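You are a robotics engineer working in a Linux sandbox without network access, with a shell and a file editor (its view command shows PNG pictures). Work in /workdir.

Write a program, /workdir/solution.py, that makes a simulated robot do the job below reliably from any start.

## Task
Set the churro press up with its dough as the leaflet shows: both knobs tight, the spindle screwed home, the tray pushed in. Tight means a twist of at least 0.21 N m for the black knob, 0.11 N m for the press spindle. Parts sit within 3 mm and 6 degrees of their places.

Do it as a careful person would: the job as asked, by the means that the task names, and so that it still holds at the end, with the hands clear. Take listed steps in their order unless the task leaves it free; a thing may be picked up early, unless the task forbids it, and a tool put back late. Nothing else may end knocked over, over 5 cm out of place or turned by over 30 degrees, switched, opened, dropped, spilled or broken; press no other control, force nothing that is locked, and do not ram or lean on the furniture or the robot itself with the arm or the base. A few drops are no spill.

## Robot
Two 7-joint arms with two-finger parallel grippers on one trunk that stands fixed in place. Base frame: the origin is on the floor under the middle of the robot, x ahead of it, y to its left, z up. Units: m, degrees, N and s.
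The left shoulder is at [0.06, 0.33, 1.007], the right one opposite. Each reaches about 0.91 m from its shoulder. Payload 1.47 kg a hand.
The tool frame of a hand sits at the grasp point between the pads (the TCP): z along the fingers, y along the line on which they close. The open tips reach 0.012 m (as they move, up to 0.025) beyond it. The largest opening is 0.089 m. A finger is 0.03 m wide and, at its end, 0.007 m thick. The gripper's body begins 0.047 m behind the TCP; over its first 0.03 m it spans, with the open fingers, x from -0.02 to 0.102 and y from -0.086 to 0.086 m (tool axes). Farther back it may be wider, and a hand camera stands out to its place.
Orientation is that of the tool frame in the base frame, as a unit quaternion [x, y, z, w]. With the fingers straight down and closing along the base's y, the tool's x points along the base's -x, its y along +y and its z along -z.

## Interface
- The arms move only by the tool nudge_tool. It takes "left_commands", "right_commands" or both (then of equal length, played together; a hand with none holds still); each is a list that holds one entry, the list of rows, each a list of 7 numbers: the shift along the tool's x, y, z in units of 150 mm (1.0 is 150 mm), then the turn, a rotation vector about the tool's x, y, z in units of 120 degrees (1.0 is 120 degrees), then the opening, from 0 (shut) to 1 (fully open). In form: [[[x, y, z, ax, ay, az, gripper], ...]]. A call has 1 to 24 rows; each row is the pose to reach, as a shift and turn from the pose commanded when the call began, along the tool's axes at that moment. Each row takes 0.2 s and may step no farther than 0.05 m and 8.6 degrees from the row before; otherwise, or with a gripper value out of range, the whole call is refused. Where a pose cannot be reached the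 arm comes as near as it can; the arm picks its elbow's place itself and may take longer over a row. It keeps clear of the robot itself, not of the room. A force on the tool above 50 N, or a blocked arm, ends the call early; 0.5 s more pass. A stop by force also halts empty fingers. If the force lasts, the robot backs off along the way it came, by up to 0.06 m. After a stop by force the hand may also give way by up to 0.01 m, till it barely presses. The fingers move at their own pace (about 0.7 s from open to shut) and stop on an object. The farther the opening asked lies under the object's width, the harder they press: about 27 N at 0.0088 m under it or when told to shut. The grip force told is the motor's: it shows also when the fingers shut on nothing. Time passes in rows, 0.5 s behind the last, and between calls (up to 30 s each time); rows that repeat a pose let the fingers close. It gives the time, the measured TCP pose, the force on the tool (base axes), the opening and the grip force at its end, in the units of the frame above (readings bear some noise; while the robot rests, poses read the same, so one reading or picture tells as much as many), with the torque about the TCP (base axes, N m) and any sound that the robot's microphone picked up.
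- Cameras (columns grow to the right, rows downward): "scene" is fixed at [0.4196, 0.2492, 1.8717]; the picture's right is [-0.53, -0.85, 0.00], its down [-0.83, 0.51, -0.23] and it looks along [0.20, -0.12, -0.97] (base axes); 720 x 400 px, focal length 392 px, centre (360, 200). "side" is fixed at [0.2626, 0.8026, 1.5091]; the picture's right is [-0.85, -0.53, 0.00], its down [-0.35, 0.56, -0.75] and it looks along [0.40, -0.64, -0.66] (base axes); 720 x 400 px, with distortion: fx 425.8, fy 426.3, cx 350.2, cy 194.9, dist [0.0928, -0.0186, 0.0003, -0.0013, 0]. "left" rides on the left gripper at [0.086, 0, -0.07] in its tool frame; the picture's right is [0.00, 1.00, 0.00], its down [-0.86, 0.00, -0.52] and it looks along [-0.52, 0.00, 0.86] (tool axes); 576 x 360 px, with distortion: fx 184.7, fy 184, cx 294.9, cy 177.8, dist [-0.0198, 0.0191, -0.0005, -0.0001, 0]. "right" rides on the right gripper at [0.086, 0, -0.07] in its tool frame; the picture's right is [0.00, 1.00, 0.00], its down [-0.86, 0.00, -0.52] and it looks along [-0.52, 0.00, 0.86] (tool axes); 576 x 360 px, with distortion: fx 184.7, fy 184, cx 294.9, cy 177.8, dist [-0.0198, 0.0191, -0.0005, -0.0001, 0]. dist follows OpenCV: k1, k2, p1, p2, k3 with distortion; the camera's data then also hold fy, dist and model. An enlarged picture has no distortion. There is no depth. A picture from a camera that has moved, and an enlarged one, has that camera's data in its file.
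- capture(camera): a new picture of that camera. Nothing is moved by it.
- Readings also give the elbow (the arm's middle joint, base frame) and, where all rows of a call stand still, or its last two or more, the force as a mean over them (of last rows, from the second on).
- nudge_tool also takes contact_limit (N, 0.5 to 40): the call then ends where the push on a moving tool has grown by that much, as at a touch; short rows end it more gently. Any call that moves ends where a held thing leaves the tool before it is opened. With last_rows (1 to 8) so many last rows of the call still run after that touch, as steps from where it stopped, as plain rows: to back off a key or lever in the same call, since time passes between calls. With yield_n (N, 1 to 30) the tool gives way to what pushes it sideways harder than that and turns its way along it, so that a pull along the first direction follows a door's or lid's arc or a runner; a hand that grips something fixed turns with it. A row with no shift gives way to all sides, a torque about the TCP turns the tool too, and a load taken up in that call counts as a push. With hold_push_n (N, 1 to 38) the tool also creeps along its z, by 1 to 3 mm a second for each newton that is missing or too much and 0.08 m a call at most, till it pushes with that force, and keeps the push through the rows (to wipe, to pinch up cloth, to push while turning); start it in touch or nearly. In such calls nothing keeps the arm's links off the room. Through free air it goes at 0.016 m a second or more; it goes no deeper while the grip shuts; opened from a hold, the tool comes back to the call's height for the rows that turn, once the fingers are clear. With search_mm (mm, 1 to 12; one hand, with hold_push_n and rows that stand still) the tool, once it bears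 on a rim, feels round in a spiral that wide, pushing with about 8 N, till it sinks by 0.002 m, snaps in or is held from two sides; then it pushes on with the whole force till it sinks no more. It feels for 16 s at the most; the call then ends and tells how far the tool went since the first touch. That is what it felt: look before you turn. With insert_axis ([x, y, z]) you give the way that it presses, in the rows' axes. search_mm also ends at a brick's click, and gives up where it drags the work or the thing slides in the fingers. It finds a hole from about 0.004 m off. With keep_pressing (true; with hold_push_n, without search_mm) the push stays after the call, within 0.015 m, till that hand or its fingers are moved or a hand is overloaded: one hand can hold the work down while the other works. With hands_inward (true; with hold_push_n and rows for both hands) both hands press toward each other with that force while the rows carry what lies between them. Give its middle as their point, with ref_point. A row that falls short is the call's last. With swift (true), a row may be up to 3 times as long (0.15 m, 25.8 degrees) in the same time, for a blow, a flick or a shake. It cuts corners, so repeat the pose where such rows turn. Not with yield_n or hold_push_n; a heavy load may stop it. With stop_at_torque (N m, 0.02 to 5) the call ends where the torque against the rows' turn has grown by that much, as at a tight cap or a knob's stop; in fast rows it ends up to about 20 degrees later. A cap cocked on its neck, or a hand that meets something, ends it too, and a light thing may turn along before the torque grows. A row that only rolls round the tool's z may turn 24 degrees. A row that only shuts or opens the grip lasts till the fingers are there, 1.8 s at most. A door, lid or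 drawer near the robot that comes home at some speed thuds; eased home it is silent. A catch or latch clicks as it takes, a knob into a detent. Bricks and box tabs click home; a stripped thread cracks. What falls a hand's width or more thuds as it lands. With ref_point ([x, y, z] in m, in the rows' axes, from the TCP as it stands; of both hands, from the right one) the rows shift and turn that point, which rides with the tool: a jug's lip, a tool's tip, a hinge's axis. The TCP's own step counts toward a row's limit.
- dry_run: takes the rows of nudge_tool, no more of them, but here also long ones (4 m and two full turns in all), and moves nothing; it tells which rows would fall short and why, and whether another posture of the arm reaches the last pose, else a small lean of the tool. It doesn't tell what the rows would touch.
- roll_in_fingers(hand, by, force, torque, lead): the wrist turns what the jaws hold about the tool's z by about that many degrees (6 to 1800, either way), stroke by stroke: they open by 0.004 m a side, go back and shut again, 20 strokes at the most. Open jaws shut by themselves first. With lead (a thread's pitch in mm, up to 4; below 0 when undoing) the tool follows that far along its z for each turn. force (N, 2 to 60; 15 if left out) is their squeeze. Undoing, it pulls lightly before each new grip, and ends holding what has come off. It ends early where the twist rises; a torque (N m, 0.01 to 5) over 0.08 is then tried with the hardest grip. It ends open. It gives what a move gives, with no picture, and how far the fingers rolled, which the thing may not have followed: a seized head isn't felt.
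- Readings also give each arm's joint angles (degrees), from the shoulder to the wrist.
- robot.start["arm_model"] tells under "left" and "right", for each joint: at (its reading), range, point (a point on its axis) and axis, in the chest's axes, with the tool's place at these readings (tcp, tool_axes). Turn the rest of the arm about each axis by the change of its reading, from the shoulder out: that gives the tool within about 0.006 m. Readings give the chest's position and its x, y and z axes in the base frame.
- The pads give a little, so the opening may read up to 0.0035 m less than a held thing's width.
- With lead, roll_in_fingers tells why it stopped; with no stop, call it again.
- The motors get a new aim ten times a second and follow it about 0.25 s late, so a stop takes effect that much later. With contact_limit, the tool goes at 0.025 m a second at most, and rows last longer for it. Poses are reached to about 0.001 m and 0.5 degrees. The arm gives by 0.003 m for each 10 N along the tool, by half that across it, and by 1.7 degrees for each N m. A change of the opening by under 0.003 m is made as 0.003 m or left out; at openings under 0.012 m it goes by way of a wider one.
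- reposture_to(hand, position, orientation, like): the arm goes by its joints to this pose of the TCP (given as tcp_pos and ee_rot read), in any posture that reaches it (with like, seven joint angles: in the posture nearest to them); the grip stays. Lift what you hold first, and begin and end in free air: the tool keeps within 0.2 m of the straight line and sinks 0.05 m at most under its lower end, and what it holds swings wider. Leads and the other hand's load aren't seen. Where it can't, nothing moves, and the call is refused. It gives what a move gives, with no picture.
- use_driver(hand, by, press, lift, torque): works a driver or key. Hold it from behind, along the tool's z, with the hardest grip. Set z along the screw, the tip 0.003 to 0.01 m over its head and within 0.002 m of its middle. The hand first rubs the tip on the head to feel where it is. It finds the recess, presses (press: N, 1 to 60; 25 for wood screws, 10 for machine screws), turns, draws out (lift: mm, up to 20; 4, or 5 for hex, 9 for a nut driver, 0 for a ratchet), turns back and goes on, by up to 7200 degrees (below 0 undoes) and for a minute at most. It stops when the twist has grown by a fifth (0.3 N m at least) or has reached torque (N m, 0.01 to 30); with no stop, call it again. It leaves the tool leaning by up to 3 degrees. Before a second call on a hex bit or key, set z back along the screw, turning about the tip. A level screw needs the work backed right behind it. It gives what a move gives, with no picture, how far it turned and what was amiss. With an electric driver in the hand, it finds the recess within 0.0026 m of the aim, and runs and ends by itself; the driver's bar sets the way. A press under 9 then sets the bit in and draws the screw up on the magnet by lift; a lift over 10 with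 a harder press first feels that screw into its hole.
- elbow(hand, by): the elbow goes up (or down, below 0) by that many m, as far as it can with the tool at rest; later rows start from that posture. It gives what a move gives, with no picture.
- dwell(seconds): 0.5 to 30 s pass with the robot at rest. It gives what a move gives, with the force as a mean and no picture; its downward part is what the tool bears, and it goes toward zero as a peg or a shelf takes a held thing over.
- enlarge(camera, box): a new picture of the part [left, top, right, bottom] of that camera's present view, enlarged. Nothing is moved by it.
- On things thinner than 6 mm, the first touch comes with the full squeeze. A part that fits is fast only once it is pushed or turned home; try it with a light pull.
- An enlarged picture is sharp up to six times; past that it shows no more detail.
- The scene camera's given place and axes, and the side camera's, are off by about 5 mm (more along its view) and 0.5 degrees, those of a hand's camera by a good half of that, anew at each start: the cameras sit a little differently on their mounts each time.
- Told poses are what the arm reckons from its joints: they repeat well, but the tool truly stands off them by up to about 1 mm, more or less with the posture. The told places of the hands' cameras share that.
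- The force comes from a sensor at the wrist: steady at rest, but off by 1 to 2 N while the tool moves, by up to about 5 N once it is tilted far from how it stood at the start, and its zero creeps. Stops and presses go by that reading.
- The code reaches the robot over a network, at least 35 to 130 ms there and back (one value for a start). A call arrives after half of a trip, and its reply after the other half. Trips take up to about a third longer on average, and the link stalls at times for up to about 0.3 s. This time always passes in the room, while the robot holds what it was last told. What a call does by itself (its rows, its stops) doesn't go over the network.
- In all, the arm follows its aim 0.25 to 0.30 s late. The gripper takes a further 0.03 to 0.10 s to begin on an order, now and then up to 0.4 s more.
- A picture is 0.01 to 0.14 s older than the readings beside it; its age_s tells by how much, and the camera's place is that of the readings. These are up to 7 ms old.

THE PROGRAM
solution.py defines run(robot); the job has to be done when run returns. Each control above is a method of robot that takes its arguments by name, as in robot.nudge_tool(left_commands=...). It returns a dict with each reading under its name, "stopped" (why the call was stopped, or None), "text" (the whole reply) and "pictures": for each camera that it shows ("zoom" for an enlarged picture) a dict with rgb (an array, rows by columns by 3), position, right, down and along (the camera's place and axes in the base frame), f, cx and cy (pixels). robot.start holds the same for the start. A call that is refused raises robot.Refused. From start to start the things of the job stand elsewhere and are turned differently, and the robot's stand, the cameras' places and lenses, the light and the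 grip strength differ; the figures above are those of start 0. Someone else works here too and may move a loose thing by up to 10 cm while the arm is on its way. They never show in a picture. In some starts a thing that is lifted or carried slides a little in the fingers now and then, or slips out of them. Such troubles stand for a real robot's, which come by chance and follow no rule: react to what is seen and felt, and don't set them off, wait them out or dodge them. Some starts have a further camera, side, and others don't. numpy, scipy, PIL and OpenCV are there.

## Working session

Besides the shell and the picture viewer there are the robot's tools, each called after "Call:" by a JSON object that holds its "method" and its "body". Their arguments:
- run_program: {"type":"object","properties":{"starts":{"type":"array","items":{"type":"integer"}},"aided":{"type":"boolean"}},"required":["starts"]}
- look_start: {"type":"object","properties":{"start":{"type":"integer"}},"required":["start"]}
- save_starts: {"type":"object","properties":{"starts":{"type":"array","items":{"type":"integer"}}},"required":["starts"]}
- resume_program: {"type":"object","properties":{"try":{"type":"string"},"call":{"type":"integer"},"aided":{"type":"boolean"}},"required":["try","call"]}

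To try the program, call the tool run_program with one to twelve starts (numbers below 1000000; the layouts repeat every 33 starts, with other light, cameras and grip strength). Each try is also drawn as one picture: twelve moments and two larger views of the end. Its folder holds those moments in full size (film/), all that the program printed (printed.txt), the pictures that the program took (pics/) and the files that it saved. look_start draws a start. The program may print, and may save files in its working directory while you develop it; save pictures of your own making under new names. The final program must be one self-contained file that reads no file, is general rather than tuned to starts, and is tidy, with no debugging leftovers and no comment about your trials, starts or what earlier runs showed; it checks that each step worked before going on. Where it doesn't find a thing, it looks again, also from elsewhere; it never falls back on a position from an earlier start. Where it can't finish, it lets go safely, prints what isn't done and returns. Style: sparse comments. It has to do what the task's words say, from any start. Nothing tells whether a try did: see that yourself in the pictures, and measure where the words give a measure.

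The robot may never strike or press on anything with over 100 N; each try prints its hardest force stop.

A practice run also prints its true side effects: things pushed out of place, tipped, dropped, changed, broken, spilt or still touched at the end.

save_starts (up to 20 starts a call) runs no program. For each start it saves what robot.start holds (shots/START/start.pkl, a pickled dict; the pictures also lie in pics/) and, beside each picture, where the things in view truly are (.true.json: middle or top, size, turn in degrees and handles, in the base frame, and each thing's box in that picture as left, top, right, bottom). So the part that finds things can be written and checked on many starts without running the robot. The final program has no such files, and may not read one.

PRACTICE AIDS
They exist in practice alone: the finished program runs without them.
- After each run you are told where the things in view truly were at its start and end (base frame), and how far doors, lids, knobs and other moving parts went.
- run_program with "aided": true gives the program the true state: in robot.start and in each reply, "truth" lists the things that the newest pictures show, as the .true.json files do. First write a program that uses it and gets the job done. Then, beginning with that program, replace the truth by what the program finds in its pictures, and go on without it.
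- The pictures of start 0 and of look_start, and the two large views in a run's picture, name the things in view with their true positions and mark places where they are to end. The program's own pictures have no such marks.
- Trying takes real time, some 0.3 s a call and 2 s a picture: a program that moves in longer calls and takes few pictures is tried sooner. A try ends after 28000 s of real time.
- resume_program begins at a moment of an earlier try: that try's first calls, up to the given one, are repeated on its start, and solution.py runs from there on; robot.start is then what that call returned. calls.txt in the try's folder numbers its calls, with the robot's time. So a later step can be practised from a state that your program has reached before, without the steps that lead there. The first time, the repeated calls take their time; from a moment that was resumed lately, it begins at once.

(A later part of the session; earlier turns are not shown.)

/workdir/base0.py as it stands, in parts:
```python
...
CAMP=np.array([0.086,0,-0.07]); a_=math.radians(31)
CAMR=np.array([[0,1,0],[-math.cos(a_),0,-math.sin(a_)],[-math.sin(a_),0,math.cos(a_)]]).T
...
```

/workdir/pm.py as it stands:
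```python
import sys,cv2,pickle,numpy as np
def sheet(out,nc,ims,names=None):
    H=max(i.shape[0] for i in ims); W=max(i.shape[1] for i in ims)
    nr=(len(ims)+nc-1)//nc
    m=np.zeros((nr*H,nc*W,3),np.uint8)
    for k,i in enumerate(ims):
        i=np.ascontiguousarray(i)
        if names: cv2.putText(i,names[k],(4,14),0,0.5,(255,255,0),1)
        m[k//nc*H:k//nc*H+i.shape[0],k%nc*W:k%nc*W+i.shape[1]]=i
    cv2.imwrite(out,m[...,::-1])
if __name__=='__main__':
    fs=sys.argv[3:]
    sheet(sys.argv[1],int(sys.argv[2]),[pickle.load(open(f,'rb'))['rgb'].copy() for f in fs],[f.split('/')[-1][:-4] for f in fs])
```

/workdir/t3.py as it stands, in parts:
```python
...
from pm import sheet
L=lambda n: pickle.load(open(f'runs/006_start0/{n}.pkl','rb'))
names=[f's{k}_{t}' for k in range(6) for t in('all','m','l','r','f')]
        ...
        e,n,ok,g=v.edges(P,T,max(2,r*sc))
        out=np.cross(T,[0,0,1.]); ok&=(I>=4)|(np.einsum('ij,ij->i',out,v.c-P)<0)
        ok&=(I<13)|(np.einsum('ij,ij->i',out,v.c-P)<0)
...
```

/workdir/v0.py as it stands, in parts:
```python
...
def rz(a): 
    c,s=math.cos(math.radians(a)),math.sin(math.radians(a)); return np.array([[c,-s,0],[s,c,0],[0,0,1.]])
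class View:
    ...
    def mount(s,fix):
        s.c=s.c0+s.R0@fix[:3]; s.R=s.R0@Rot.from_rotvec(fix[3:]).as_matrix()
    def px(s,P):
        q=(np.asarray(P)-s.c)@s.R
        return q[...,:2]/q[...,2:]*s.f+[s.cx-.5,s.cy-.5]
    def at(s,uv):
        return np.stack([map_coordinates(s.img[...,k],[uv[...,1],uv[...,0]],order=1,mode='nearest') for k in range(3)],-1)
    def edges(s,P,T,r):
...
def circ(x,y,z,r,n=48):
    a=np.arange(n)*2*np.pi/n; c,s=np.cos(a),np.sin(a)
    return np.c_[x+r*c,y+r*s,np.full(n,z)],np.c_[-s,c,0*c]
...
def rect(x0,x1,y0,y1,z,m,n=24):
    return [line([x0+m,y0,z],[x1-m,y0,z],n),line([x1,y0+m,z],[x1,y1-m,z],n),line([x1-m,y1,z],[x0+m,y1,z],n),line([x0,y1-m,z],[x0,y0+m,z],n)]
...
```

Call:
{"method": "run_program", "body": {"starts": [0], "aided": true}}

```text
start 0: the program ran to its end; ended at 70 s after 60 calls; force stops 0; side effects: none; picture: runs/007_start0/film.png
truly, at the start (base frame, m): press stand middle [0.705, 0.122, 0.84], turned -89.0 degrees; star die middle [0.681, 0.407, 0.771], turned -95.0 degrees; barrel seal middle [0.686, 0.546, 0.742], turned -106.0 degrees; press barrel middle [0.558, 0.255, 0.79], turned -105.0 degrees; chilled dough middle [0.648, -0.345, 0.773], turned -51.0 degrees; press piston middle [0.549, 0.428, 0.755], turned -65.0 degrees; press yoke middle [0.819, -0.208, 0.753], turned -113.0 degrees; catch tray middle [0.659, -0.055, 0.75], turned -79.0 degrees; black knob middle [0.576, -0.218, 0.751], turned -83.0 degrees; black knob middle [0.644, -0.191, 0.751], turned -83.0 degrees; press spindle middle [0.673, 0.307, 0.796], turned -95.0 degrees; dough dish middle [0.648, -0.345, 0.743], turned -51.0 degrees
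truly, at the end (base frame, m): press stand middle [0.706, 0.122, 0.84], turned -89.0 degrees; star die middle [0.681, 0.407, 0.771], turned -95.0 degrees; barrel seal middle [0.686, 0.546, 0.742], turned -106.0 degrees; press barrel middle [0.558, 0.255, 0.79], turned -105.0 degrees; chilled dough middle [0.648, -0.345, 0.773], turned -51.0 degrees; press piston middle [0.549, 0.428, 0.755], turned -65.0 degrees; press yoke middle [0.819, -0.208, 0.753], turned -113.0 degrees; catch tray middle [0.659, -0.055, 0.75], turned -79.0 degrees; black knob middle [0.576, -0.218, 0.751], turned -83.0 degrees; black knob middle [0.644, -0.191, 0.751], turned -83.0 degrees; press spindle middle [0.673, 0.307, 0.796], turned -95.0 degrees; dough dish middle [0.648, -0.345, 0.743], turned -51.0 degrees; parts block middle [0.677, 0.357, 0.755], turned -95.0 degrees
 0.7683] [0.95, 0.083, 0.3, -0.026] F [0.8, 0.3, 0.1] M [-0.04, 0.09, -0.01] gap 0.058 0.1 [-24.0, 41.4, 11.3, 106.6, 50.9, -3.9, -59.6] None
seal 0.055 28.2 [0.6851, 0.5455, 0.7683] [0.95, 0.083, 0.3, -0.026] F [0.9, 0.2, 0.1] M [-0.04, 0.1, 0.0] gap 0.0548 0.1 [-24.0, 41.4, 11.3, 106.6, 50.9, -3.9, -59.6] None
seal 0.052 29.2 [0.6851, 0.5455, 0.7685] [0.95, 0.083, 0.3, -0.026] F [0.6, 0.2, 0.2] M [-0.04, 0.08, 0.0] gap 0.0525 0.2 [-24.0, 41.4, 11.3, 106.6, 50.8, -3.8, -59.5] None
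 30.2 [0.6842, 0.5455, 0.7976] [0.95, 0.084, 0.299, -0.026] F [1.0, 0.8, -0.1] M [-0.13, 0.1, -0.04] gap 0.0519 0.0 [-19.4, 36.7, 5.3, 108.3, 49.5, 0.6, -55.5] None
seal 0.049 33.9 [0.6865, 0.5461, 0.7714] [0.949, 0.083, 0.302, -0.028] F [2.5, 0.9, 9.8] M [-0.13, 0.04, 0.06] gap 0.0505 5.4 [-23.9, 41.2, 11.1, 106.5, 50.4, -3.7, -59.1] None
seal 0.046 35.4 [0.6859, 0.5451, 0.7725] [0.949, 0.082, 0.302, -0.028] F [0.1, 0.0, 1.7] M [-0.14, 0.09, -0.03] gap 0.0455 0.7 [-23.6, 40.9, 11.0, 106.8, 50.3, -3.9, -58.9] stopped in row 1 (left hand): the held thing left the tool; the commanded pose is now the measured one
dough 0.046 45.2 [0.6437, -0.3448, 0.8051] [0.924, -0.001, 0.382, 0.0] F [0.0, 0.1, -0.1] M [-0.02, -0.02, 0.01] gap 0.0461 0.0 [-20.3, 31.6, 23.3, 134.4, 16.6, -30.5, -22.9] None
dough 0.043 46.7 [0.6437, -0.3448, 0.8052] [0.924, -0.001, 0.383, 0.0] F [0.0, -0.1, 0.0] M [0.01, -0.01, 0.02] gap 0.0429 0.0 [-20.3, 31.6, 23.3, 134.3, 16.6, -30.5, -22.9] None
dough 0.04 48.2 [0.6437, -0.3447, 0.8052] [0.924, -0.001, 0.383, 0.0] F [-0.1, 0.2, -0.2] M [-0.01, -0.06, 0.0] gap 0.04 0.0 [-20.3, 31.6, 23.3, 134.4, 16.6, -30.5, -22.9] None
dough 0.037 49.7 [0.6437, -0.3447, 0.8052] [0.924, -0.001, 0.382, -0.001] F [-0.1, 0.3, 0.1] M [0.02, -0.01, 0.02] gap 0.0377 2.0 [-20.4, 31.6, 23.4, 134.4, 16.5, -30.4, -22.9] None
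dough 0.034 50.7 [0.6436, -0.3446, 0.8053] [0.924, -0.002, 0.382, -0.001] F [-0.1, 0.2, 0.0] M [0.01, -0.03, 0.01] gap 0.0351 3.8 [-20.4, 31.6, 23.4, 134.4, 16.5, -30.4, -22.8] None
 63.6 [0.5797, 0.122, 0.7721] [0.939, -0.167, 0.297, 0.052] F [0.1, 0.5, 0.3] M [-0.06, 0.01, -0.03] gap 0.0 22.2 [36.3, 30.4, -20.3, 133.5, -27.5, -20.1, 30.6] None
push 67.2 [0.6049, 0.1221, 0.7725] [0.942, -0.165, 0.288, 0.054] F [-2.4, 2.1, 3.2] M [-0.05, 0.03, -0.02] gap 0.0 22.0 [27.7, 31.7, -13.1, 127.7, -31.2, -15.3, 31.4] stopped in row 15 (left hand): the force on the tool changed by as much as was asked; the commanded pose now lies on the row's line, as far along as the tool got
```

```bash
cd /workdir; d=runs/007_start0; tail -n +43 $d/printed.txt | cut -c1-330 | head -40; python3 pm.py pics/a.png 3 $d/seal0.058.pkl $d/seal0.052.pkl $d/seal_up.pkl $d/seal0.049.pkl $d/seal0.046.pkl $d/seal_after.pkl $d/dough0.04.pkl $d/dough0.034.pkl $d/dough_after.pkl
```

```text
conv 7.5 [0.6194, 0.5516, 0.8529] [0.95, 0.085, 0.299, -0.027] F [0.7, 0.2, 0.3] M [-0.03, 0.07, 0.0] gap 0.0887 0.0 [-24.8, 21.1, 7.8, 122.9, 49.8, 2.4, -57.4] None
conv 8.4 [0.6196, 0.5495, 0.8488] [0.95, 0.085, 0.299, -0.028] F [0.8, 0.4, 0.3] M [-0.06, 0.12, -0.01] gap 0.0887 0.0 [-25.1, 21.6, 8.6, 122.9, 50.4, 1.5, -57.9] None
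conv 9.2 [0.62, 0.5501, 0.8501] [0.949, 0.082, 0.303, -0.025] F [1.1, 0.3, 0.3] M [-0.04, 0.15, 0.0] gap 0.0887 0.1 [-27.0, 21.6, 10.4, 122.7, 51.6, 1.7, -59.9] None
conv 10.1 [0.6201, 0.5499, 0.85] [0.95, 0.081, 0.299, -0.027] F [0.8, 0.5, 0.2] M [-0.08, 0.1, -0.02] gap 0.0887 0.1 [-25.4, 21.5, 8.7, 122.8, 50.1, 2.0, -58.2] None
conv 11.0 [0.6202, 0.5498, 0.8501] [0.95, 0.081, 0.299, -0.027] F [0.7, 0.6, 0.2] M [-0.08, 0.07, -0.04] gap 0.0887 0.2 [-25.5, 21.5, 8.7, 122.8, 50.1, 2.0, -58.2] None
 12.2 [0.6202, 0.5497, 0.85] [0.95, 0.085, 0.299, -0.029] F [0.6, 0.2, 0.3] M [-0.04, 0.08, -0.01] gap 0.0548 0.1 [-24.9, 21.5, 8.2, 122.9, 49.9, 1.8, -57.4] None
 13.5 [0.6206, 0.5508, 0.7865] [0.95, 0.083, 0.3, -0.023] F [1.3, 0.1, 0.5] M [-0.04, 0.17, 0.02] gap 0.0548 0.0 [-41.7, 33.8, 28.3, 119.6, 57.1, -9.4, -71.7] None
table 16.4 [0.6197, 0.5495, 0.7667] [0.951, 0.083, 0.298, -0.023] F [0.8, 0.1, 0.6] M [-0.05, 0.12, 0.0] gap 0.0548 0.0 [-45.6, 38.3, 32.8, 119.1, 54.9, -13.3, -72.5] stopped in row 11 (left hand): the force on the tool changed by as much as was asked; the commanded pose now lies on the row's line, as far along as the tool got
clock: 16.4
left_tcp_pos: [0.6197, 0.5495, 0.7667]
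left_ee_rot: [0.951, 0.083, 0.298, -0.023]
left_contact_force: [0.8, 0.1, 0.6]
left_moment: [-0.05, 0.12, 0.0]
left_finger_gap: 0.0548
left_grip_force: 0.0
left_joint angles: [-45.6, 38.3, 32.8, 119.1, 54.9, -13.3, -72.5]
left_elbow: [0.2319, 0.4649
 17.5 [0.6199, 0.5495, 0.7668] [0.95, 0.083, 0.299, -0.023] F [1.0, 0.4, 0.1] M [-0.06, 0.11, -0.02] gap 0.0548 0.0 [-45.7, 38.3, 32.9, 119.1, 54.9, -13.3, -72.5] None
zero row 18.3 [0.6199, 0.5495, 0.7668] [0.95, 0.083, 0.299, -0.023] F [0.7, 0.5, -0.1] M [-0.07, 0.06, -0.03] gap 0.0548 0.1 [-45.7, 38.3, 32.9, 119.1, 54.9, -13.3, -72.5] None
up 40 19.4 [0.6196, 0.5488, 0.8063] [0.95, 0.082, 0.3, -0.026] F [1.2, 0.8, -0.1] M [-0.1, 0.14, -0.06] gap 0.0548 0.1 [-37.3, 29.4, 23.1, 121.0, 56.8, -6.1, -68.7] None
 25.6 [0.685, 0.5455, 0.7683] [0.95, 0.083, 0.3, -0.026] F [0.7, 0.1, 0.5] M [-0.03, 0.11, 0.01] gap 0.0661 0.0 [-24.0, 41.4, 11.3, 106.6, 50.9, -3.9, -59.6] None
seal 0.058 26.7 [0.6851, 0.5455, 0.7683] [0.95, 0.083, 0.3, -0.026] F [0.8, 0.3, 0.1] M [-0.04, 0.09, -0.01] gap 0.058 0.1 [-24.0, 41.4, 11.3, 106.6, 50.9, -3.9, -59.6] None
seal 0.055 28.2 [0.6851, 0.5455, 0.7683] [0.95, 0.083, 0.3, -0.026] F [0.9, 0.2, 0.1] M [-0.04, 0.1, 0.0] gap 0.0548 0.1 [-24.0, 41.4, 11.3, 106.6, 50.9, -3.9, -59.6] None
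seal 0.052 29.2 [0.6851, 0.5455, 0.7685] [0.95, 0.083, 0.3, -0.026] F [0.6, 0.2, 0.2] M [-0.04, 0.08, 0.0] gap 0.0525 0.2 [-24.0, 41.4, 11.3, 106.6, 50.8, -3.8, -59.5] None
 30.2 [0.6842, 0.5455, 0.7976] [0.95, 0.084, 0.299, -0.026] F [1.0, 0.8, -0.1] M [-0.13, 0.1, -0.04] gap 0.0519 0.0 [-19.4, 36.7, 5.3, 108.3, 49.5, 0.6, -55.5] None
seal 0.049 33.9 [0.6865, 0.5461, 0.7714] [0.949, 0.083, 0.302, -0.028] F [2.5, 0.9, 9.8] M [-0.13, 0.04, 0.06] gap 0.0505 5.4 [-23.9, 41.2, 11.1, 106.5, 50.4, -3.7, -59.1] None
seal 0.046 35.4 [0.6859, 0.5451, 0.7725] [0.949, 0.082, 0.302, -0.028] F [0.1, 0.0, 1.7] M [-0.14, 0.09, -0.03] gap 0.0455 0.7 [-23.6, 40.9, 11.0, 106.8, 50.3, -3.9, -58.9] stopped in row 1 (left hand): the held thing left the tool; the commanded pose is now the measured one
dough 0.046 45.2 [0.6437, -0.3448, 0.8051] [0.924, -0.001, 0.382, 0.0] F [0.0, 0.1, -0.1] M [-0.02, -0.02, 0.01] gap 0.0461 0.0 [-20.3, 31.6, 23.3, 134.4, 16.6, -30.5, -22.9] None
dough 0.043 46.7 [0.6437, -0.3448, 0.8052] [0.924, -0.001, 0.383, 0.0] F [0.0, -0.1, 0.0] M [0.01, -0.01, 0.02] gap 0.0429 0.0 [-20.3, 31.6, 23.3, 134.3, 16.6, -30.5, -22.9] None
dough 0.04 48.2 [0.6437, -0.3447, 0.8052] [0.924, -0.001, 0.383, 0.0] F [-0.1, 0.2, -0.2] M [-0.01, -0.06, 0.0] gap 0.04 0.0 [-20.3, 31.6, 23.3, 134.4, 16.6, -30.5, -22.9] None
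dough 0.037 49.7 [0.6437, -0.3447, 0.8052] [0.924, -0.001, 0.382, -0.001] F [-0.1, 0.3, 0.1] M [0.02, -0.01, 0.02] gap 0.0377 2.0 [-20.4, 31.6, 23.4, 134.4, 16.5, -30.4, -22.9] None
dough 0.034 50.7 [0.6436, -0.3446, 0.8053] [0.924, -0.002, 0.382, -0.001] F [-0.1, 0.2, 0.0] M [0.01, -0.03, 0.01] gap 0.0351 3.8 [-20.4, 31.6, 23.4, 134.4, 16.5, -30.4, -22.8] None
 63.6 [0.5797, 0.122, 0.7721] [0.939, -0.167, 0.297, 0.052] F [0.1, 0.5, 0.3] M [-0.06, 0.01, -0.03] gap 0.0 22.2 [36.3, 30.4, -20.3, 133.5, -27.5, -20.1, 30.6] None
push 67.2 [0.6049, 0.1221, 0.7725] [0.942, -0.165, 0.288, 0.054] F [-2.4, 2.1, 3.2] M [-0.05, 0.03, -0.02] gap 0.0 22.0 [27.7, 31.7, -13.1, 127.7, -31.2, -15.3, 31.4] stopped in row 15 (left hand): the force on the tool changed by as much as was asked; the commanded pose now lies on the row's line, as far along as the tool got
```

View /workdir/pics/a.png

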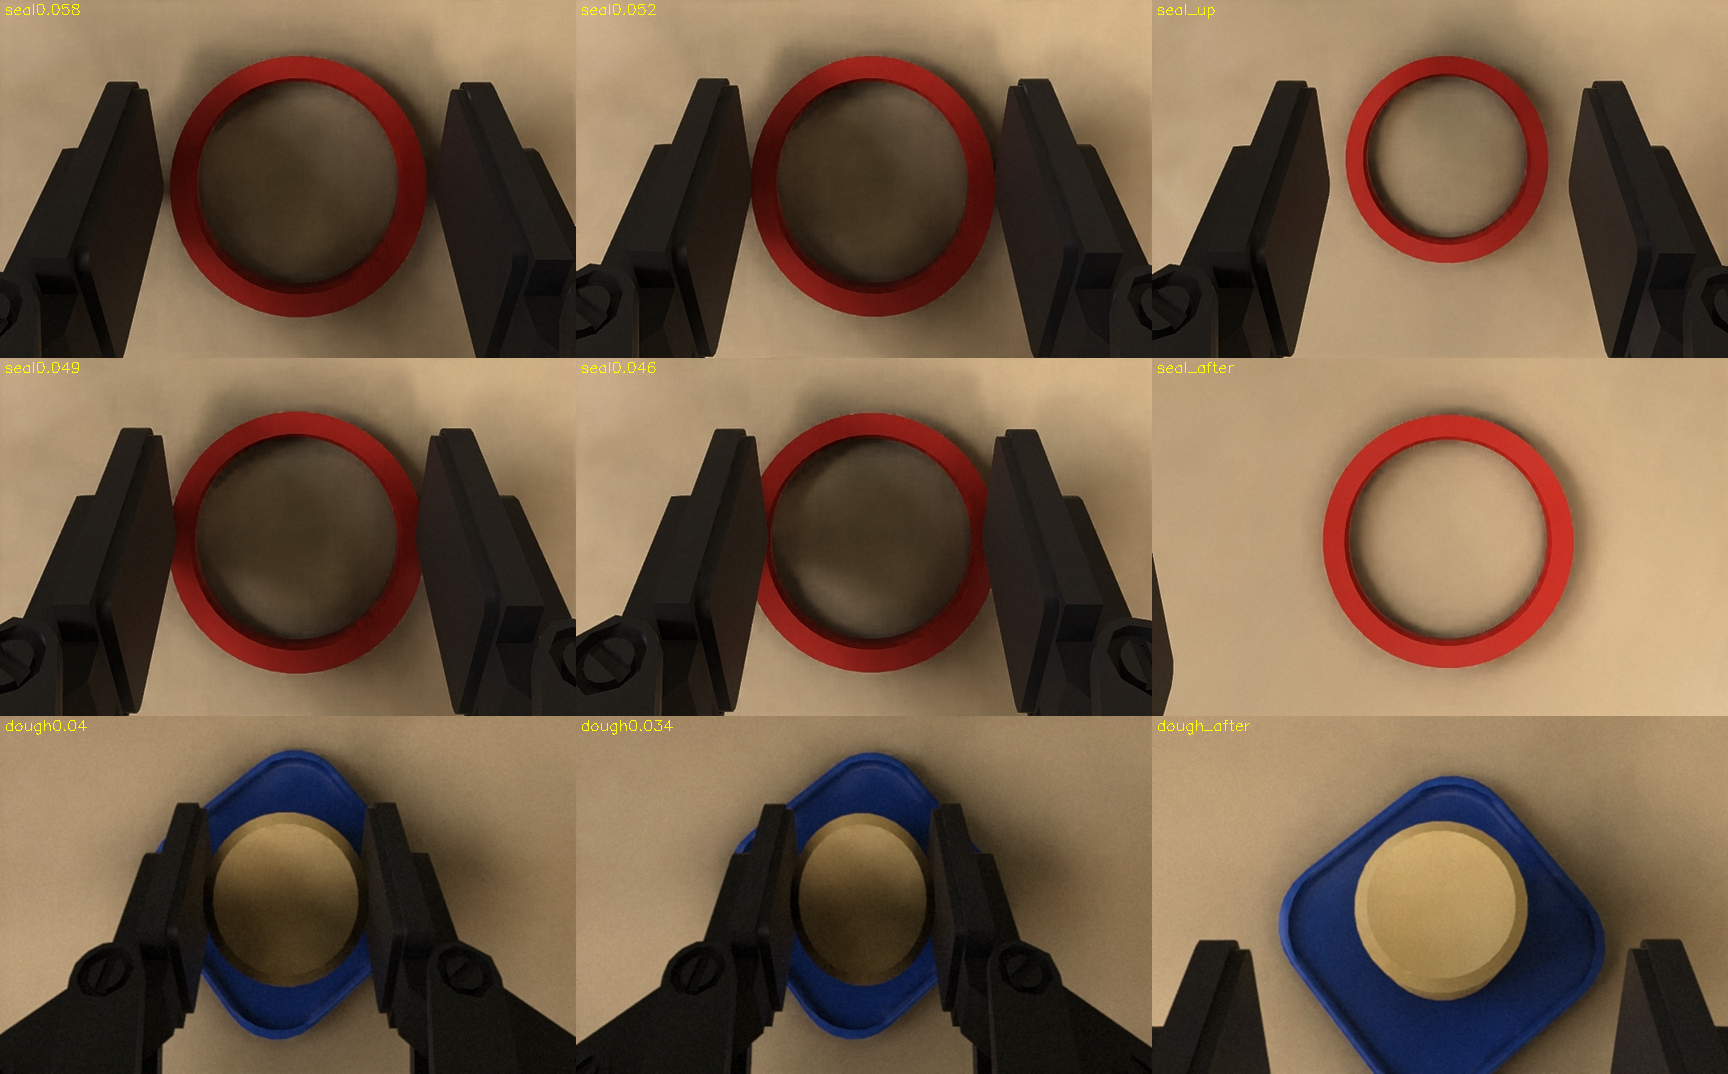

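```bash
cd /workdir; cat > t5.py <<'E'
from v0 import *
from pm import sheet
from scipy.signal import find_peaks
L=lambda n: pickle.load(open(f'runs/005_start0/{n}.pkl','rb'))
fixL=np.r_[-0.58e-3,0.49e-3,2.7e-3,np.radians([-0.08,-0.31,0.28])]
def fitc(v,x,y,z,r):
    p=np.array([x,y,r])
    for w in(25,12,6,3,3):
        P,T=circ(p[0],p[1],z,p[2],96); e,n,ok,g=v.edges(P,T,w)
        p=least_squares(lambda q:((v.px(circ(q[0],q[1],z,q[2],96)[0])-e)*n).sum(1)[ok],p,loss='cauchy',x_scale=1e-3).x
    return p
ims=[]
for n,x,y,z,r,fix in [('piston',.549,.428,.752,.021,fixL),('seal',.686,.546,.745,.0275,fixL),('die',.681,.407,.774,.028,fixL),('barrel',.558,.255,.84,.0255,fixL),('spindle',.673,.307,.846,.023,fixL),
  ('knob',.576,-.218,.761,.0145,0*fixL),('dough',.648,-.345,.799,.02,0*fixL),('yoke',.819,-.208,.766,.014,0*fixL)]:
    v=View(L(n+'_top'),fix); p=fitc(v,x,y,z,r); print(n,(p*1000).round(2),'depth',round(v.c[2]-z,4))
    rs=np.arange(2,r*1000+4,0.05)/1000
    prof=np.array([v.at(v.px(circ(p[0],p[1],z,q,180)[0])) for q in rs])
    g=np.linalg.norm(prof[4:]-prof[:-4],axis=2); gm=np.median(g,1)
    for i in find_peaks(gm,height=0.03,distance=5)[0]: print('    r',round(rs[i+2]*1000,2),round(gm[i],2))
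    if n in('knob','spindle'):
        k=6 if n=='knob' else 8
        rr=rs[2:-2][np.argmax(g,0)]*1000; a=np.arange(180)*2*np.pi/180
        c=[np.mean(rr*np.exp(-1j*k*j*a)) for j in range(4)]; print([ (round(abs(x)*(2 if j else 1),2),round(np.degrees(-np.angle(x)),1)) for j,x in enumerate(c)],rr.min(),rr.max())
def rectify(v,x,y,z,w,h,s,yaw=0):
    X,Y=np.meshgrid(np.arange(-w,w,s),np.arange(-h,h,s)); P=np.stack([X,-Y,0*X],-1)@rz(yaw).T+[x,y,z]
    uv=v.px(P).astype(np.float32); return cv2.remap(v.rgb,uv[...,0],uv[...,1],cv2.INTER_CUBIC)
v=View(L('yoke_top')); a=rectify(v,p[0],p[1],.75,.08,.04,1e-4,-111.2-2)
v=View(L('tray_top')); b=rectify(v,.659,-.055,.76,.08,.045,1e-4,11)
sheet('pics/a.png',1,[cv2.convertScaleAbs(a,alpha=2),b])
E
python3 t5.py
```

```text
piston [549.38 427.32  21.4 ] depth 0.2062
    r 7.65 0.84
    r 8.75 0.46
    r 9.55 0.09
    r 9.85 0.09
    r 10.35 0.08
    r 10.65 0.08
    r 11.0 0.07
    r 11.45 0.08
    r 11.9 0.07
    r 12.15 0.08
    r 12.9 0.06
    r 13.3 0.05
    r 13.55 0.05
    r 13.95 0.05
    r 14.35 0.06
    r 14.6 0.05
    r 15.0 0.05
    r 15.3 0.04
    r 15.95 0.04
    r 16.25 0.04
    r 16.65 0.04
    r 17.05 0.04
    r 17.3 0.04
    r 17.65 0.03
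    r 17.95 0.04
    r 18.3 0.04
    r 18.65 0.04
    r 19.2 0.03
    r 19.6 0.04
    r 19.85 0.04
    r 20.7 0.11
    r 21.35 2.66
    r 21.95 0.09
    r 22.2 0.07
    r 22.5 0.07
    r 22.8 0.08
    r 23.15 0.08
    r 23.7 0.07
    r 24.0 0.07
    r 24.3 0.07
    r 24.65 0.07
seal [685.92 545.23  27.57] depth 0.2133
    r 7.4 0.03
    r 12.65 0.03
    r 13.25 0.03
    r 13.65 0.03
    r 14.2 0.03
    r 14.6 0.04
    r 15.1 0.04
    r 15.4 0.05
    r 15.65 0.05
    r 16.15 0.07
    r 16.4 0.08
    r 16.75 0.07
    r 17.05 0.09
    r 17.3 0.1
    r 17.75 0.11
    r 18.05 0.12
    r 19.85 0.29
    r 20.3 0.26
    r 20.75 0.29
    r 21.85 1.14
    r 22.8 1.14
    r 23.9 0.04
    r 24.15 0.04
    r 24.55 0.04
    r 24.85 0.04
    r 25.2 0.04
    r 25.45 0.04
    r 25.9 0.04
    r 26.25 0.03
    r 26.5 0.04
    r 27.55 1.46
    r 28.7 0.14
    r 29.0 0.13
    r 29.35 0.12
    r 29.65 0.12
    r 29.9 0.1
    r 30.3 0.1
    r 30.65 0.09
    r 31.05 0.09
    r 31.3 0.09
die [681.27 405.4   27.89] depth 0.2235
    r 2.4 0.08
    r 2.95 0.08
    r 3.45 0.08
    r 3.9 0.08
    r 4.25 0.09
    r 4.5 0.09
    r 5.0 0.09
    r 5.7 0.1
    r 6.1 0.15
    r 6.85 0.71
    r 7.2 0.74
    r 7.5 0.64
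    r 8.05 0.5
    r 8.4 0.44
    r 9.05 0.14
    r 9.3 0.11
    r 9.95 0.07
    r 10.2 0.07
    r 10.5 0.07
    r 10.9 0.06
    r 11.3 0.05
    r 11.55 0.05
    r 12.1 0.06
    r 12.35 0.05
    r 12.65 0.05
    r 13.4 0.05
    r 13.9 0.05
    r 14.3 0.05
    r 14.85 0.05
    r 15.1 0.05
    r 15.4 0.05
    r 15.95 0.05
    r 16.25 0.05
    r 16.75 0.05
    r 17.1 0.05
    r 17.6 0.05
    r 17.95 0.05
    r 18.25 0.05
    r 18.7 0.05
    r 19.2 0.05
    r 19.55 0.05
    r 19.9 0.05
    r 20.35 0.05
    r 20.6 0.05
    r 20.9 0.05
    r 22.7 0.56
    r 23.05 0.6
    r 23.85 0.06
    r 24.1 0.05
    r 24.45 0.06
    r 25.1 0.05
    r 25.4 0.05
    r 25.75 0.05
    r 26.3 0.05
    r 26.65 0.05
    r 27.9 0.96
    r 29.25 0.12
    r 29.55 0.12
    r 30.1 0.1
    r 30.5 0.08
    r 30.75 0.07
    r 31.0 0.06
    r 31.55 0.06
    r 31.8 0.06
barrel [556.89 253.76  24.4 ] depth 0.1672
    r 2.3 0.1
    r 2.65 0.13
    r 3.1 0.12
    r 3.6 0.13
    r 3.85 0.12
    r 4.35 0.12
    r 4.6 0.13
    r 4.85 0.11
    r 5.3 0.12
    r 5.55 0.13
    r 5.85 0.12
    r 6.25 0.12
    r 6.5 0.11
    r 7.05 0.12
    r 7.55 0.12
    r 7.85 0.12
    r 8.2 0.13
    r 8.7 0.12
    r 9.15 0.12
    r 9.5 0.12
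    r 9.85 0.12
    r 10.1 0.12
    r 10.4 0.11
    r 10.75 0.11
    r 11.15 0.12
    r 11.4 0.12
    r 11.7 0.12
    r 11.95 0.11
    r 12.25 0.12
    r 12.65 0.16
    r 13.0 0.21
    r 13.25 0.15
    r 13.5 0.15
    r 13.95 0.12
    r 14.45 0.12
    r 14.95 0.09
    r 15.3 0.07
    r 16.0 0.06
    r 16.35 0.06
    r 16.65 0.06
    r 17.1 0.06
    r 17.4 0.06
    r 17.85 0.06
    r 18.35 0.06
    r 18.8 0.05
    r 19.2 0.06
    r 19.45 0.06
    r 20.05 0.06
    r 20.3 0.06
    r 20.8 0.1
    r 21.2 0.11
    r 21.55 0.12
    r 21.95 0.15
    r 22.2 0.13
    r 22.6 0.12
    r 23.1 0.19
    r 23.45 0.13
    r 24.45 0.63
    r 25.15 0.05
    r 25.5 0.05
    r 25.75 0.04
    r 26.0 0.05
    r 26.25 0.05
    r 26.6 0.06
    r 27.0 0.05
    r 27.25 0.04
    r 27.6 0.04
    r 28.05 0.04
    r 28.7 0.03
spindle [672.27 306.1   23.01] depth 0.1624
    r 2.3 0.08
    r 2.6 0.07
    r 2.95 0.07
    r 3.2 0.08
    r 3.6 0.09
    r 4.05 0.07
    r 4.3 0.08
    r 4.6 0.07
    r 4.85 0.07
    r 5.4 0.08
    r 5.9 0.07
    r 6.2 0.07
    r 6.6 0.07
    r 6.85 0.07
    r 7.1 0.07
    r 7.4 0.06
    r 7.7 0.07
    r 8.05 0.07
    r 8.3 0.07
    r 8.6 0.06
    r 8.9 0.07
    r 9.4 0.07
    r 9.85 0.07
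    r 10.35 0.07
    r 10.6 0.07
    r 10.9 0.08
    r 11.4 0.07
    r 11.85 0.07
    r 12.1 0.07
    r 12.4 0.07
    r 12.85 0.08
    r 13.55 0.07
    r 14.05 0.08
    r 14.5 0.07
    r 14.85 0.06
    r 15.15 0.07
    r 15.5 0.07
    r 15.8 0.06
    r 16.15 0.06
    r 16.4 0.07
    r 16.65 0.07
    r 17.0 0.07
    r 17.4 0.07
    r 17.85 0.07
    r 18.25 0.06
    r 18.7 0.07
    r 19.25 0.07
    r 19.55 0.07
    r 20.0 0.09
    r 20.4 0.09
    r 20.7 0.08
    r 21.05 0.08
    r 21.4 0.09
    r 21.9 0.1
    r 22.3 0.16
    r 22.7 0.17
    r 23.2 0.17
    r 23.45 0.14
    r 23.75 0.09
    r 24.05 0.08
    r 25.0 0.05
    r 25.4 0.04
    r 25.7 0.04
    r 26.0 0.05
    r 26.3 0.04
    r 26.6 0.05
[(np.float64(23.03), np.float64(-0.0)), (np.float64(0.91), np.float64(-42.1)), (np.float64(0.0), np.float64(-58.1)), (np.float64(0.01), np.float64(-50.1))] 21.79999999999993 24.29999999999992
knob [ 572.6  -217.     14.14] depth 0.1893
    r 2.15 0.13
    r 2.4 0.16
    r 2.9 0.19
    r 3.15 0.14
    r 3.65 0.14
    r 4.05 0.14
    r 4.4 0.15
    r 4.65 0.12
    r 5.0 0.13
    r 5.5 0.15
    r 5.85 0.15
    r 6.3 0.14
    r 6.95 0.13
    r 7.3 0.14
    r 7.65 0.14
    r 8.05 0.14
    r 8.45 0.13
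    r 9.05 0.15
    r 9.85 0.16
    r 10.15 0.13
    r 10.4 0.14
    r 10.85 0.13
    r 11.25 0.14
    r 11.6 0.14
    r 12.15 0.19
    r 12.55 0.23
    r 12.9 0.27
    r 13.2 0.33
    r 13.6 0.34
    r 13.85 0.36
    r 14.15 0.31
    r 14.4 0.27
    r 14.7 0.23
    r 15.0 0.17
    r 15.6 0.1
    r 16.05 0.09
    r 16.35 0.08
    r 16.6 0.1
    r 17.1 0.09
    r 17.45 0.09
    r 17.75 0.08
    r 18.0 0.07
[(np.float64(14.35), np.float64(-0.0)), (np.float64(1.08), np.float64(41.9)), (np.float64(0.01), np.float64(135.8)), (np.float64(0.01), np.float64(54.2))] 12.649999999999963 16.04999999999995
dough [ 644.75 -343.41   19.56] depth 0.1713
    r 2.45 0.05
    r 2.7 0.05
    r 3.0 0.04
    r 3.25 0.06
    r 3.5 0.05
    r 3.8 0.04
    r 4.45 0.04
    r 4.7 0.05
    r 4.95 0.04
    r 5.4 0.04
    r 5.75 0.05
    r 6.1 0.05
    r 6.65 0.05
    r 7.1 0.05
    r 7.5 0.05
    r 8.35 0.05
    r 8.7 0.05
    r 8.95 0.05
    r 9.35 0.05
    r 9.7 0.04
    r 9.95 0.05
    r 10.3 0.05
    r 10.6 0.06
    r 10.9 0.05
    r 11.3 0.05
    r 11.75 0.05
    r 12.0 0.05
    r 12.35 0.04
    r 12.65 0.05
    r 12.95 0.04
    r 13.45 0.04
    r 13.7 0.04
    r 14.0 0.04
    r 14.3 0.04
    r 14.65 0.05
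    r 15.1 0.05
    r 15.35 0.05
    r 15.6 0.04
    r 15.95 0.05
    r 16.85 0.53
    r 17.55 0.05
    r 17.9 0.05
    r 18.2 0.05
    r 19.55 2.12
    r 20.65 0.09
    r 21.1 0.09
    r 21.4 0.09
    r 21.65 0.09
    r 22.0 0.09
    r 22.4 0.09
    r 22.85 0.09
    r 23.25 0.09
    r 23.5 0.08
    r 23.8 0.09
yoke [ 816.02 -207.13   13.73] depth 0.1841
    r 2.2 0.08
    r 2.7 0.12
    r 3.1 0.11
    r 3.45 0.08
    r 3.75 0.1
    r 4.2 0.11
    r 5.65 0.98
    r 6.45 0.56
    r 7.3 0.8
    r 8.75 0.09
    r 9.05 0.08
    r 9.55 0.08
    r 9.8 0.07
    r 10.2 0.08
    r 10.6 0.09
    r 11.05 0.08
    r 11.3 0.09
    r 11.7 0.08
    r 12.1 0.09
    r 13.75 0.67
    r 15.15 0.08
    r 15.85 0.08
    r 16.15 0.08
    r 16.55 0.08
    r 16.85 0.08
    r 17.15 0.08
    r 17.6 0.08
```

View /workdir/pics/a.png

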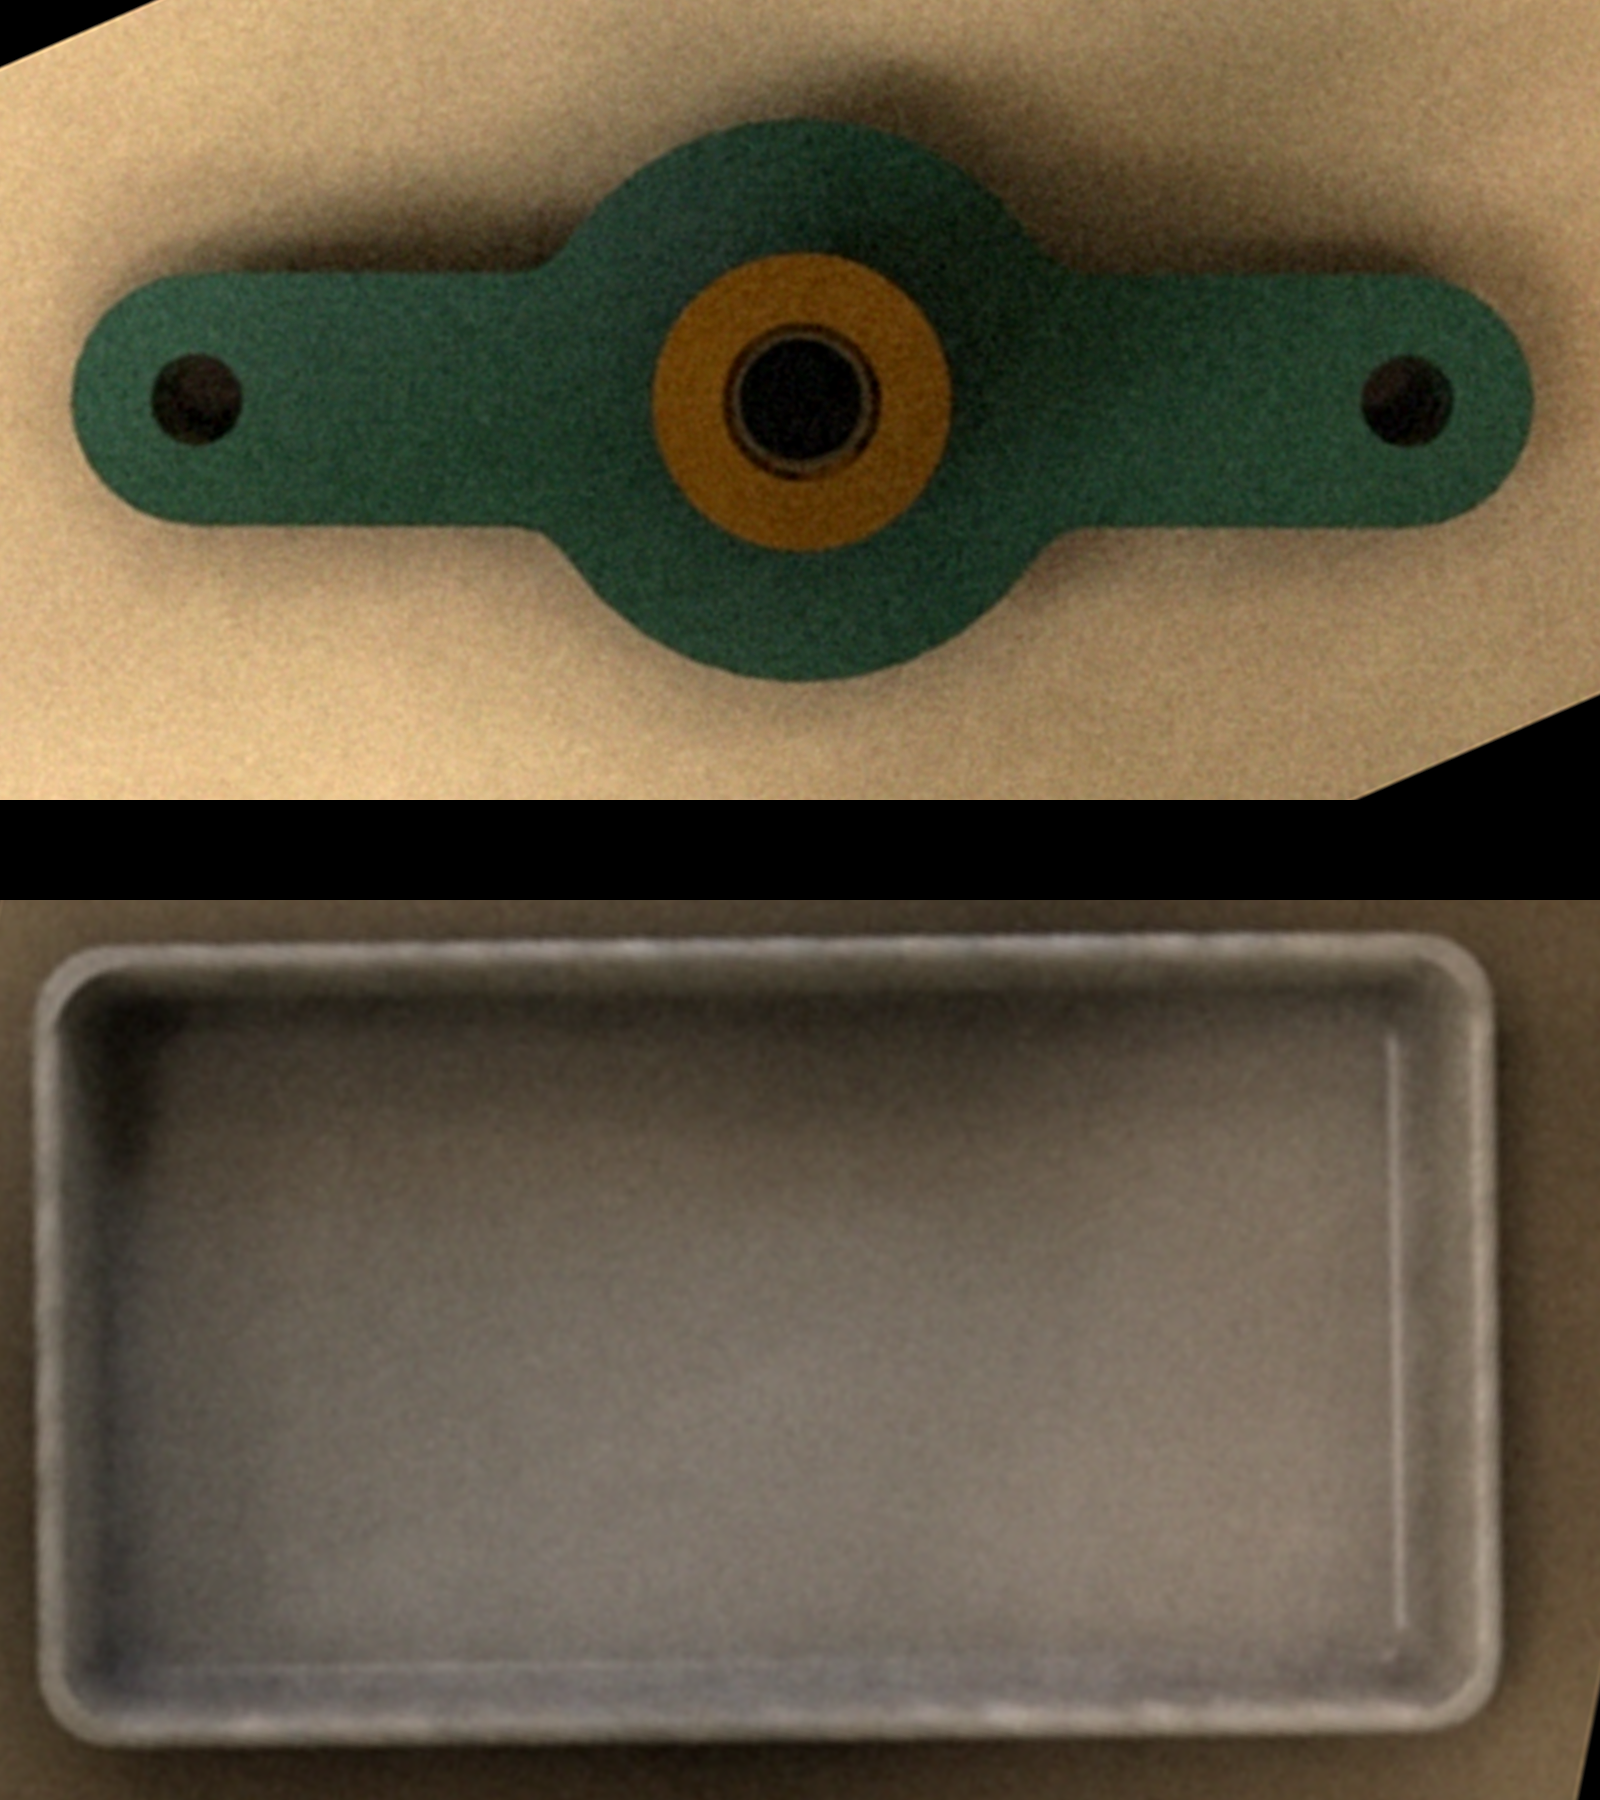

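```bash
cd /workdir; cat > t6.py <<'E'
import pickle,numpy as np,re,json
from scipy.spatial.transform import Rotation as Rot
from base0 import CAMR
def rel(p,q,c):
    R=Rot.from_quat(q).as_matrix(); Rc=np.array([c['right'],c['down'],c['along']]).T
    return (R.T@(np.array(c['position'])-p)*1000).round(1),Rot.from_matrix(CAMR.T@R.T@Rc).as_rotvec(degrees=True).round(2)
for s in range(5):
    d=pickle.load(open(f'shots/{s}/start.pkl','rb'))
    print(s,*[x for h in('left','right') for x in rel(d[h+'_tcp_pos'],d[h+'_ee_rot'],d['pictures'][h])],d['pictures']['left']['f'],d['pictures']['right']['f'])
ls=[l for l in open('runs/006_start0/printed.txt') if ' F [' in l]
for k in range(6):
    p,q=[json.loads(x) for x in re.findall(r'\[[^]]*\]',ls[k])[:2]]
    print(*[x for t in('all','f') for x in rel(p,q,pickle.load(open(f'runs/006_start0/s{k}_{t}.pkl','rb')))])
E
python3 t6.py
```

```text
0 [ 85.8  -0.7 -70.5] [ 0.   -0.02  0.03] [ 87.1   0.6 -69.8] [-0.05 -0.08  0.06] 184.7 184.7
1 [ 87.1  -0.4 -70.1] [-0.17  0.02  0.05] [ 85.8   0.9 -69.7] [-0.13  0.04  0.01] 184.7 184.7
2 [ 86.6   0.7 -69.7] [-0.15  0.12 -0.03] [ 86.7  -0.9 -69.7] [-0.18  0.09  0.  ] 184.7 184.7
3 [ 86.8  -0.9 -70.4] [-0.21 -0.08  0.04] [ 86.    1.4 -70.1] [-0.16  0.01  0.08] 184.7 184.7
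4 [ 85.4   0.3 -70.4] [-0.11 -0.04 -0.04] [ 87.1  -0.8 -69.8] [-0.14 -0.07 -0.04] 184.7 184.7
[ 86.7   0.7 -70.1] [-0.16  0.    0.01] [ 86.8   0.6 -69.8] [-0.16 -0.01 -0.  ]
[ 87.2   0.  -70. ] [-0.22  0.09 -0.04] [ 87.2   0.  -70. ] [-0.22  0.09 -0.04]
[ 86.7   0.9 -69.9] [-0.3   0.03  0.01] [ 86.6   0.9 -69.8] [-0.31  0.03  0.02]
[ 87.    0.6 -69.9] [-0.21 -0.01 -0.06] [ 87.    0.5 -69.9] [-0.21 -0.01 -0.07]
[ 86.9  -0.4 -69.6] [-0.13  0.13  0.03] [ 86.9  -0.4 -69.6] [-0.13  0.12  0.04]
[ 86.8   0.6 -69.2] [-0.29  0.02  0.  ] [ 86.6   0.5 -69.2] [-0.31  0.02  0.  ]
```

```bash
cd /workdir; cat > t7.py <<'E'
from v0 import *
import re,json
from base0 import CAMR,CAMP
L=lambda n: pickle.load(open(f'runs/006_start0/{n}.pkl','rb'))
ls=[l for l in open('runs/006_start0/printed.txt') if ' F [' in l]
parts=rect(-89.6,89.6,-109.6,59.6,11.4,6)+rect(-80,80,-34,34,70,10)+[circ(0,0,70,13)]
for s in(-1,1): parts+=[circ(s*62,0,199,4,24),circ(s*62,0,181,7,24)]
P=np.vstack([p for p,t in parts])/1000;T=np.vstack([t for p,t in parts]); I=np.concatenate([[i]*len(p) for i,(p,t) in enumerate(parts)])
P=P@rz(-89.5).T+[.73,.1216,.74];T=T@rz(-89.5).T
for k in range(6):
    V=[View(L(f's{k}_{t}')) for t in('all','m','l','r','f')]
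    x=np.r_[-0.58e-3,0.49e-3,2.7e-3,np.radians([-0.08,-0.31,0.28])]
    for r in[1.5,1,.6,.5]:
        obs=[]
        for v in V:
            v.mount(x); sc=v.f/np.linalg.norm(P.mean(0)-v.c)/1000
            e,n,ok,g=v.edges(P,T,max(2,r*sc)); out=np.cross(T,[0,0,1.]); ok&=(I>=8)|(np.einsum('ij,ij->i',out,v.c-P)<0); obs.append((e,n,ok))
        def res(y):
            o=[]
            for v,(e,n,ok) in zip(V,obs):
                v.mount(y); o.append(((v.px(P[ok])-e[ok])*n[ok]).sum(1))
            return np.concatenate(o)
        s=least_squares(res,x,loss='cauchy',f_scale=.5,x_scale=1e-3); x=s.x
    v=V[0]; v.mount(x)
    p,q=[json.loads(z) for z in re.findall(r'\[[^]]*\]',ls[k])[:2]]; R=Rot.from_quat(q).as_matrix()
    Rn=R@CAMR; cn=p+R@CAMP
    print(k,np.median(abs(s.fun)).round(2),'vs told',(x[:3]*1000).round(2),np.degrees(x[3:]).round(2),'vs tcp',(Rn.T@(v.c-cn)*1000).round(2),Rot.from_matrix(Rn.T@v.R).as_rotvec(degrees=True).round(2),
       'at .15: told',((x[:3]+np.cross(x[3:],[0,0,.15]))*1000).round(2),'tcp',(Rn.T@(v.c+.15*v.R[:,2]-cn-.15*Rn[:,2])*1000).round(2))
E
python3 t7.py
```

```text
0 0.37 vs told [-0.35  0.88  3.05] [ 0.01 -0.37  0.29] vs tcp [0.34 0.33 2.62] [-0.15 -0.37  0.3 ] at .15: told [-1.32  0.86  3.05] tcp [-0.63  0.71  2.62]
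1 0.3 vs told [-0.16  0.52  3.3 ] [-0.07 -0.47  0.28] vs tcp [-0.13 -0.53  2.69] [-0.28 -0.38  0.24] at .15: told [-1.41  0.69  3.3 ] tcp [-1.14  0.21  2.68]
2 0.19 vs told [-1.19  0.95  2.82] [ 0.03 -0.2   0.32] vs tcp [-0.25  0.33  2.53] [-0.27 -0.17  0.34] at .15: told [-1.71  0.87  2.82] tcp [-0.68  1.03  2.53]
3 0.2 vs told [-1.14  0.56  3.06] [-0.01 -0.18  0.23] vs tcp [-0.52 -0.35  2.67] [-0.22 -0.19  0.17] at .15: told [-1.63  0.6   3.06] tcp [-1.01  0.23  2.68]
4 0.21 vs told [-0.66  0.08  3.31] [-0.15 -0.24  0.34] vs tcp [-1.06 -0.92  3.17] [-0.27 -0.11  0.38] at .15: told [-1.29  0.47  3.31] tcp [-1.36 -0.21  3.17]
5 0.21 vs told [-1.29  0.22  2.56] [-0.06 -0.18  0.2 ] vs tcp [-0.67 -0.89  2.82] [-0.34 -0.15  0.21] at .15: told [-1.75  0.37  2.56] tcp [-1.07  0.01  2.81]
```

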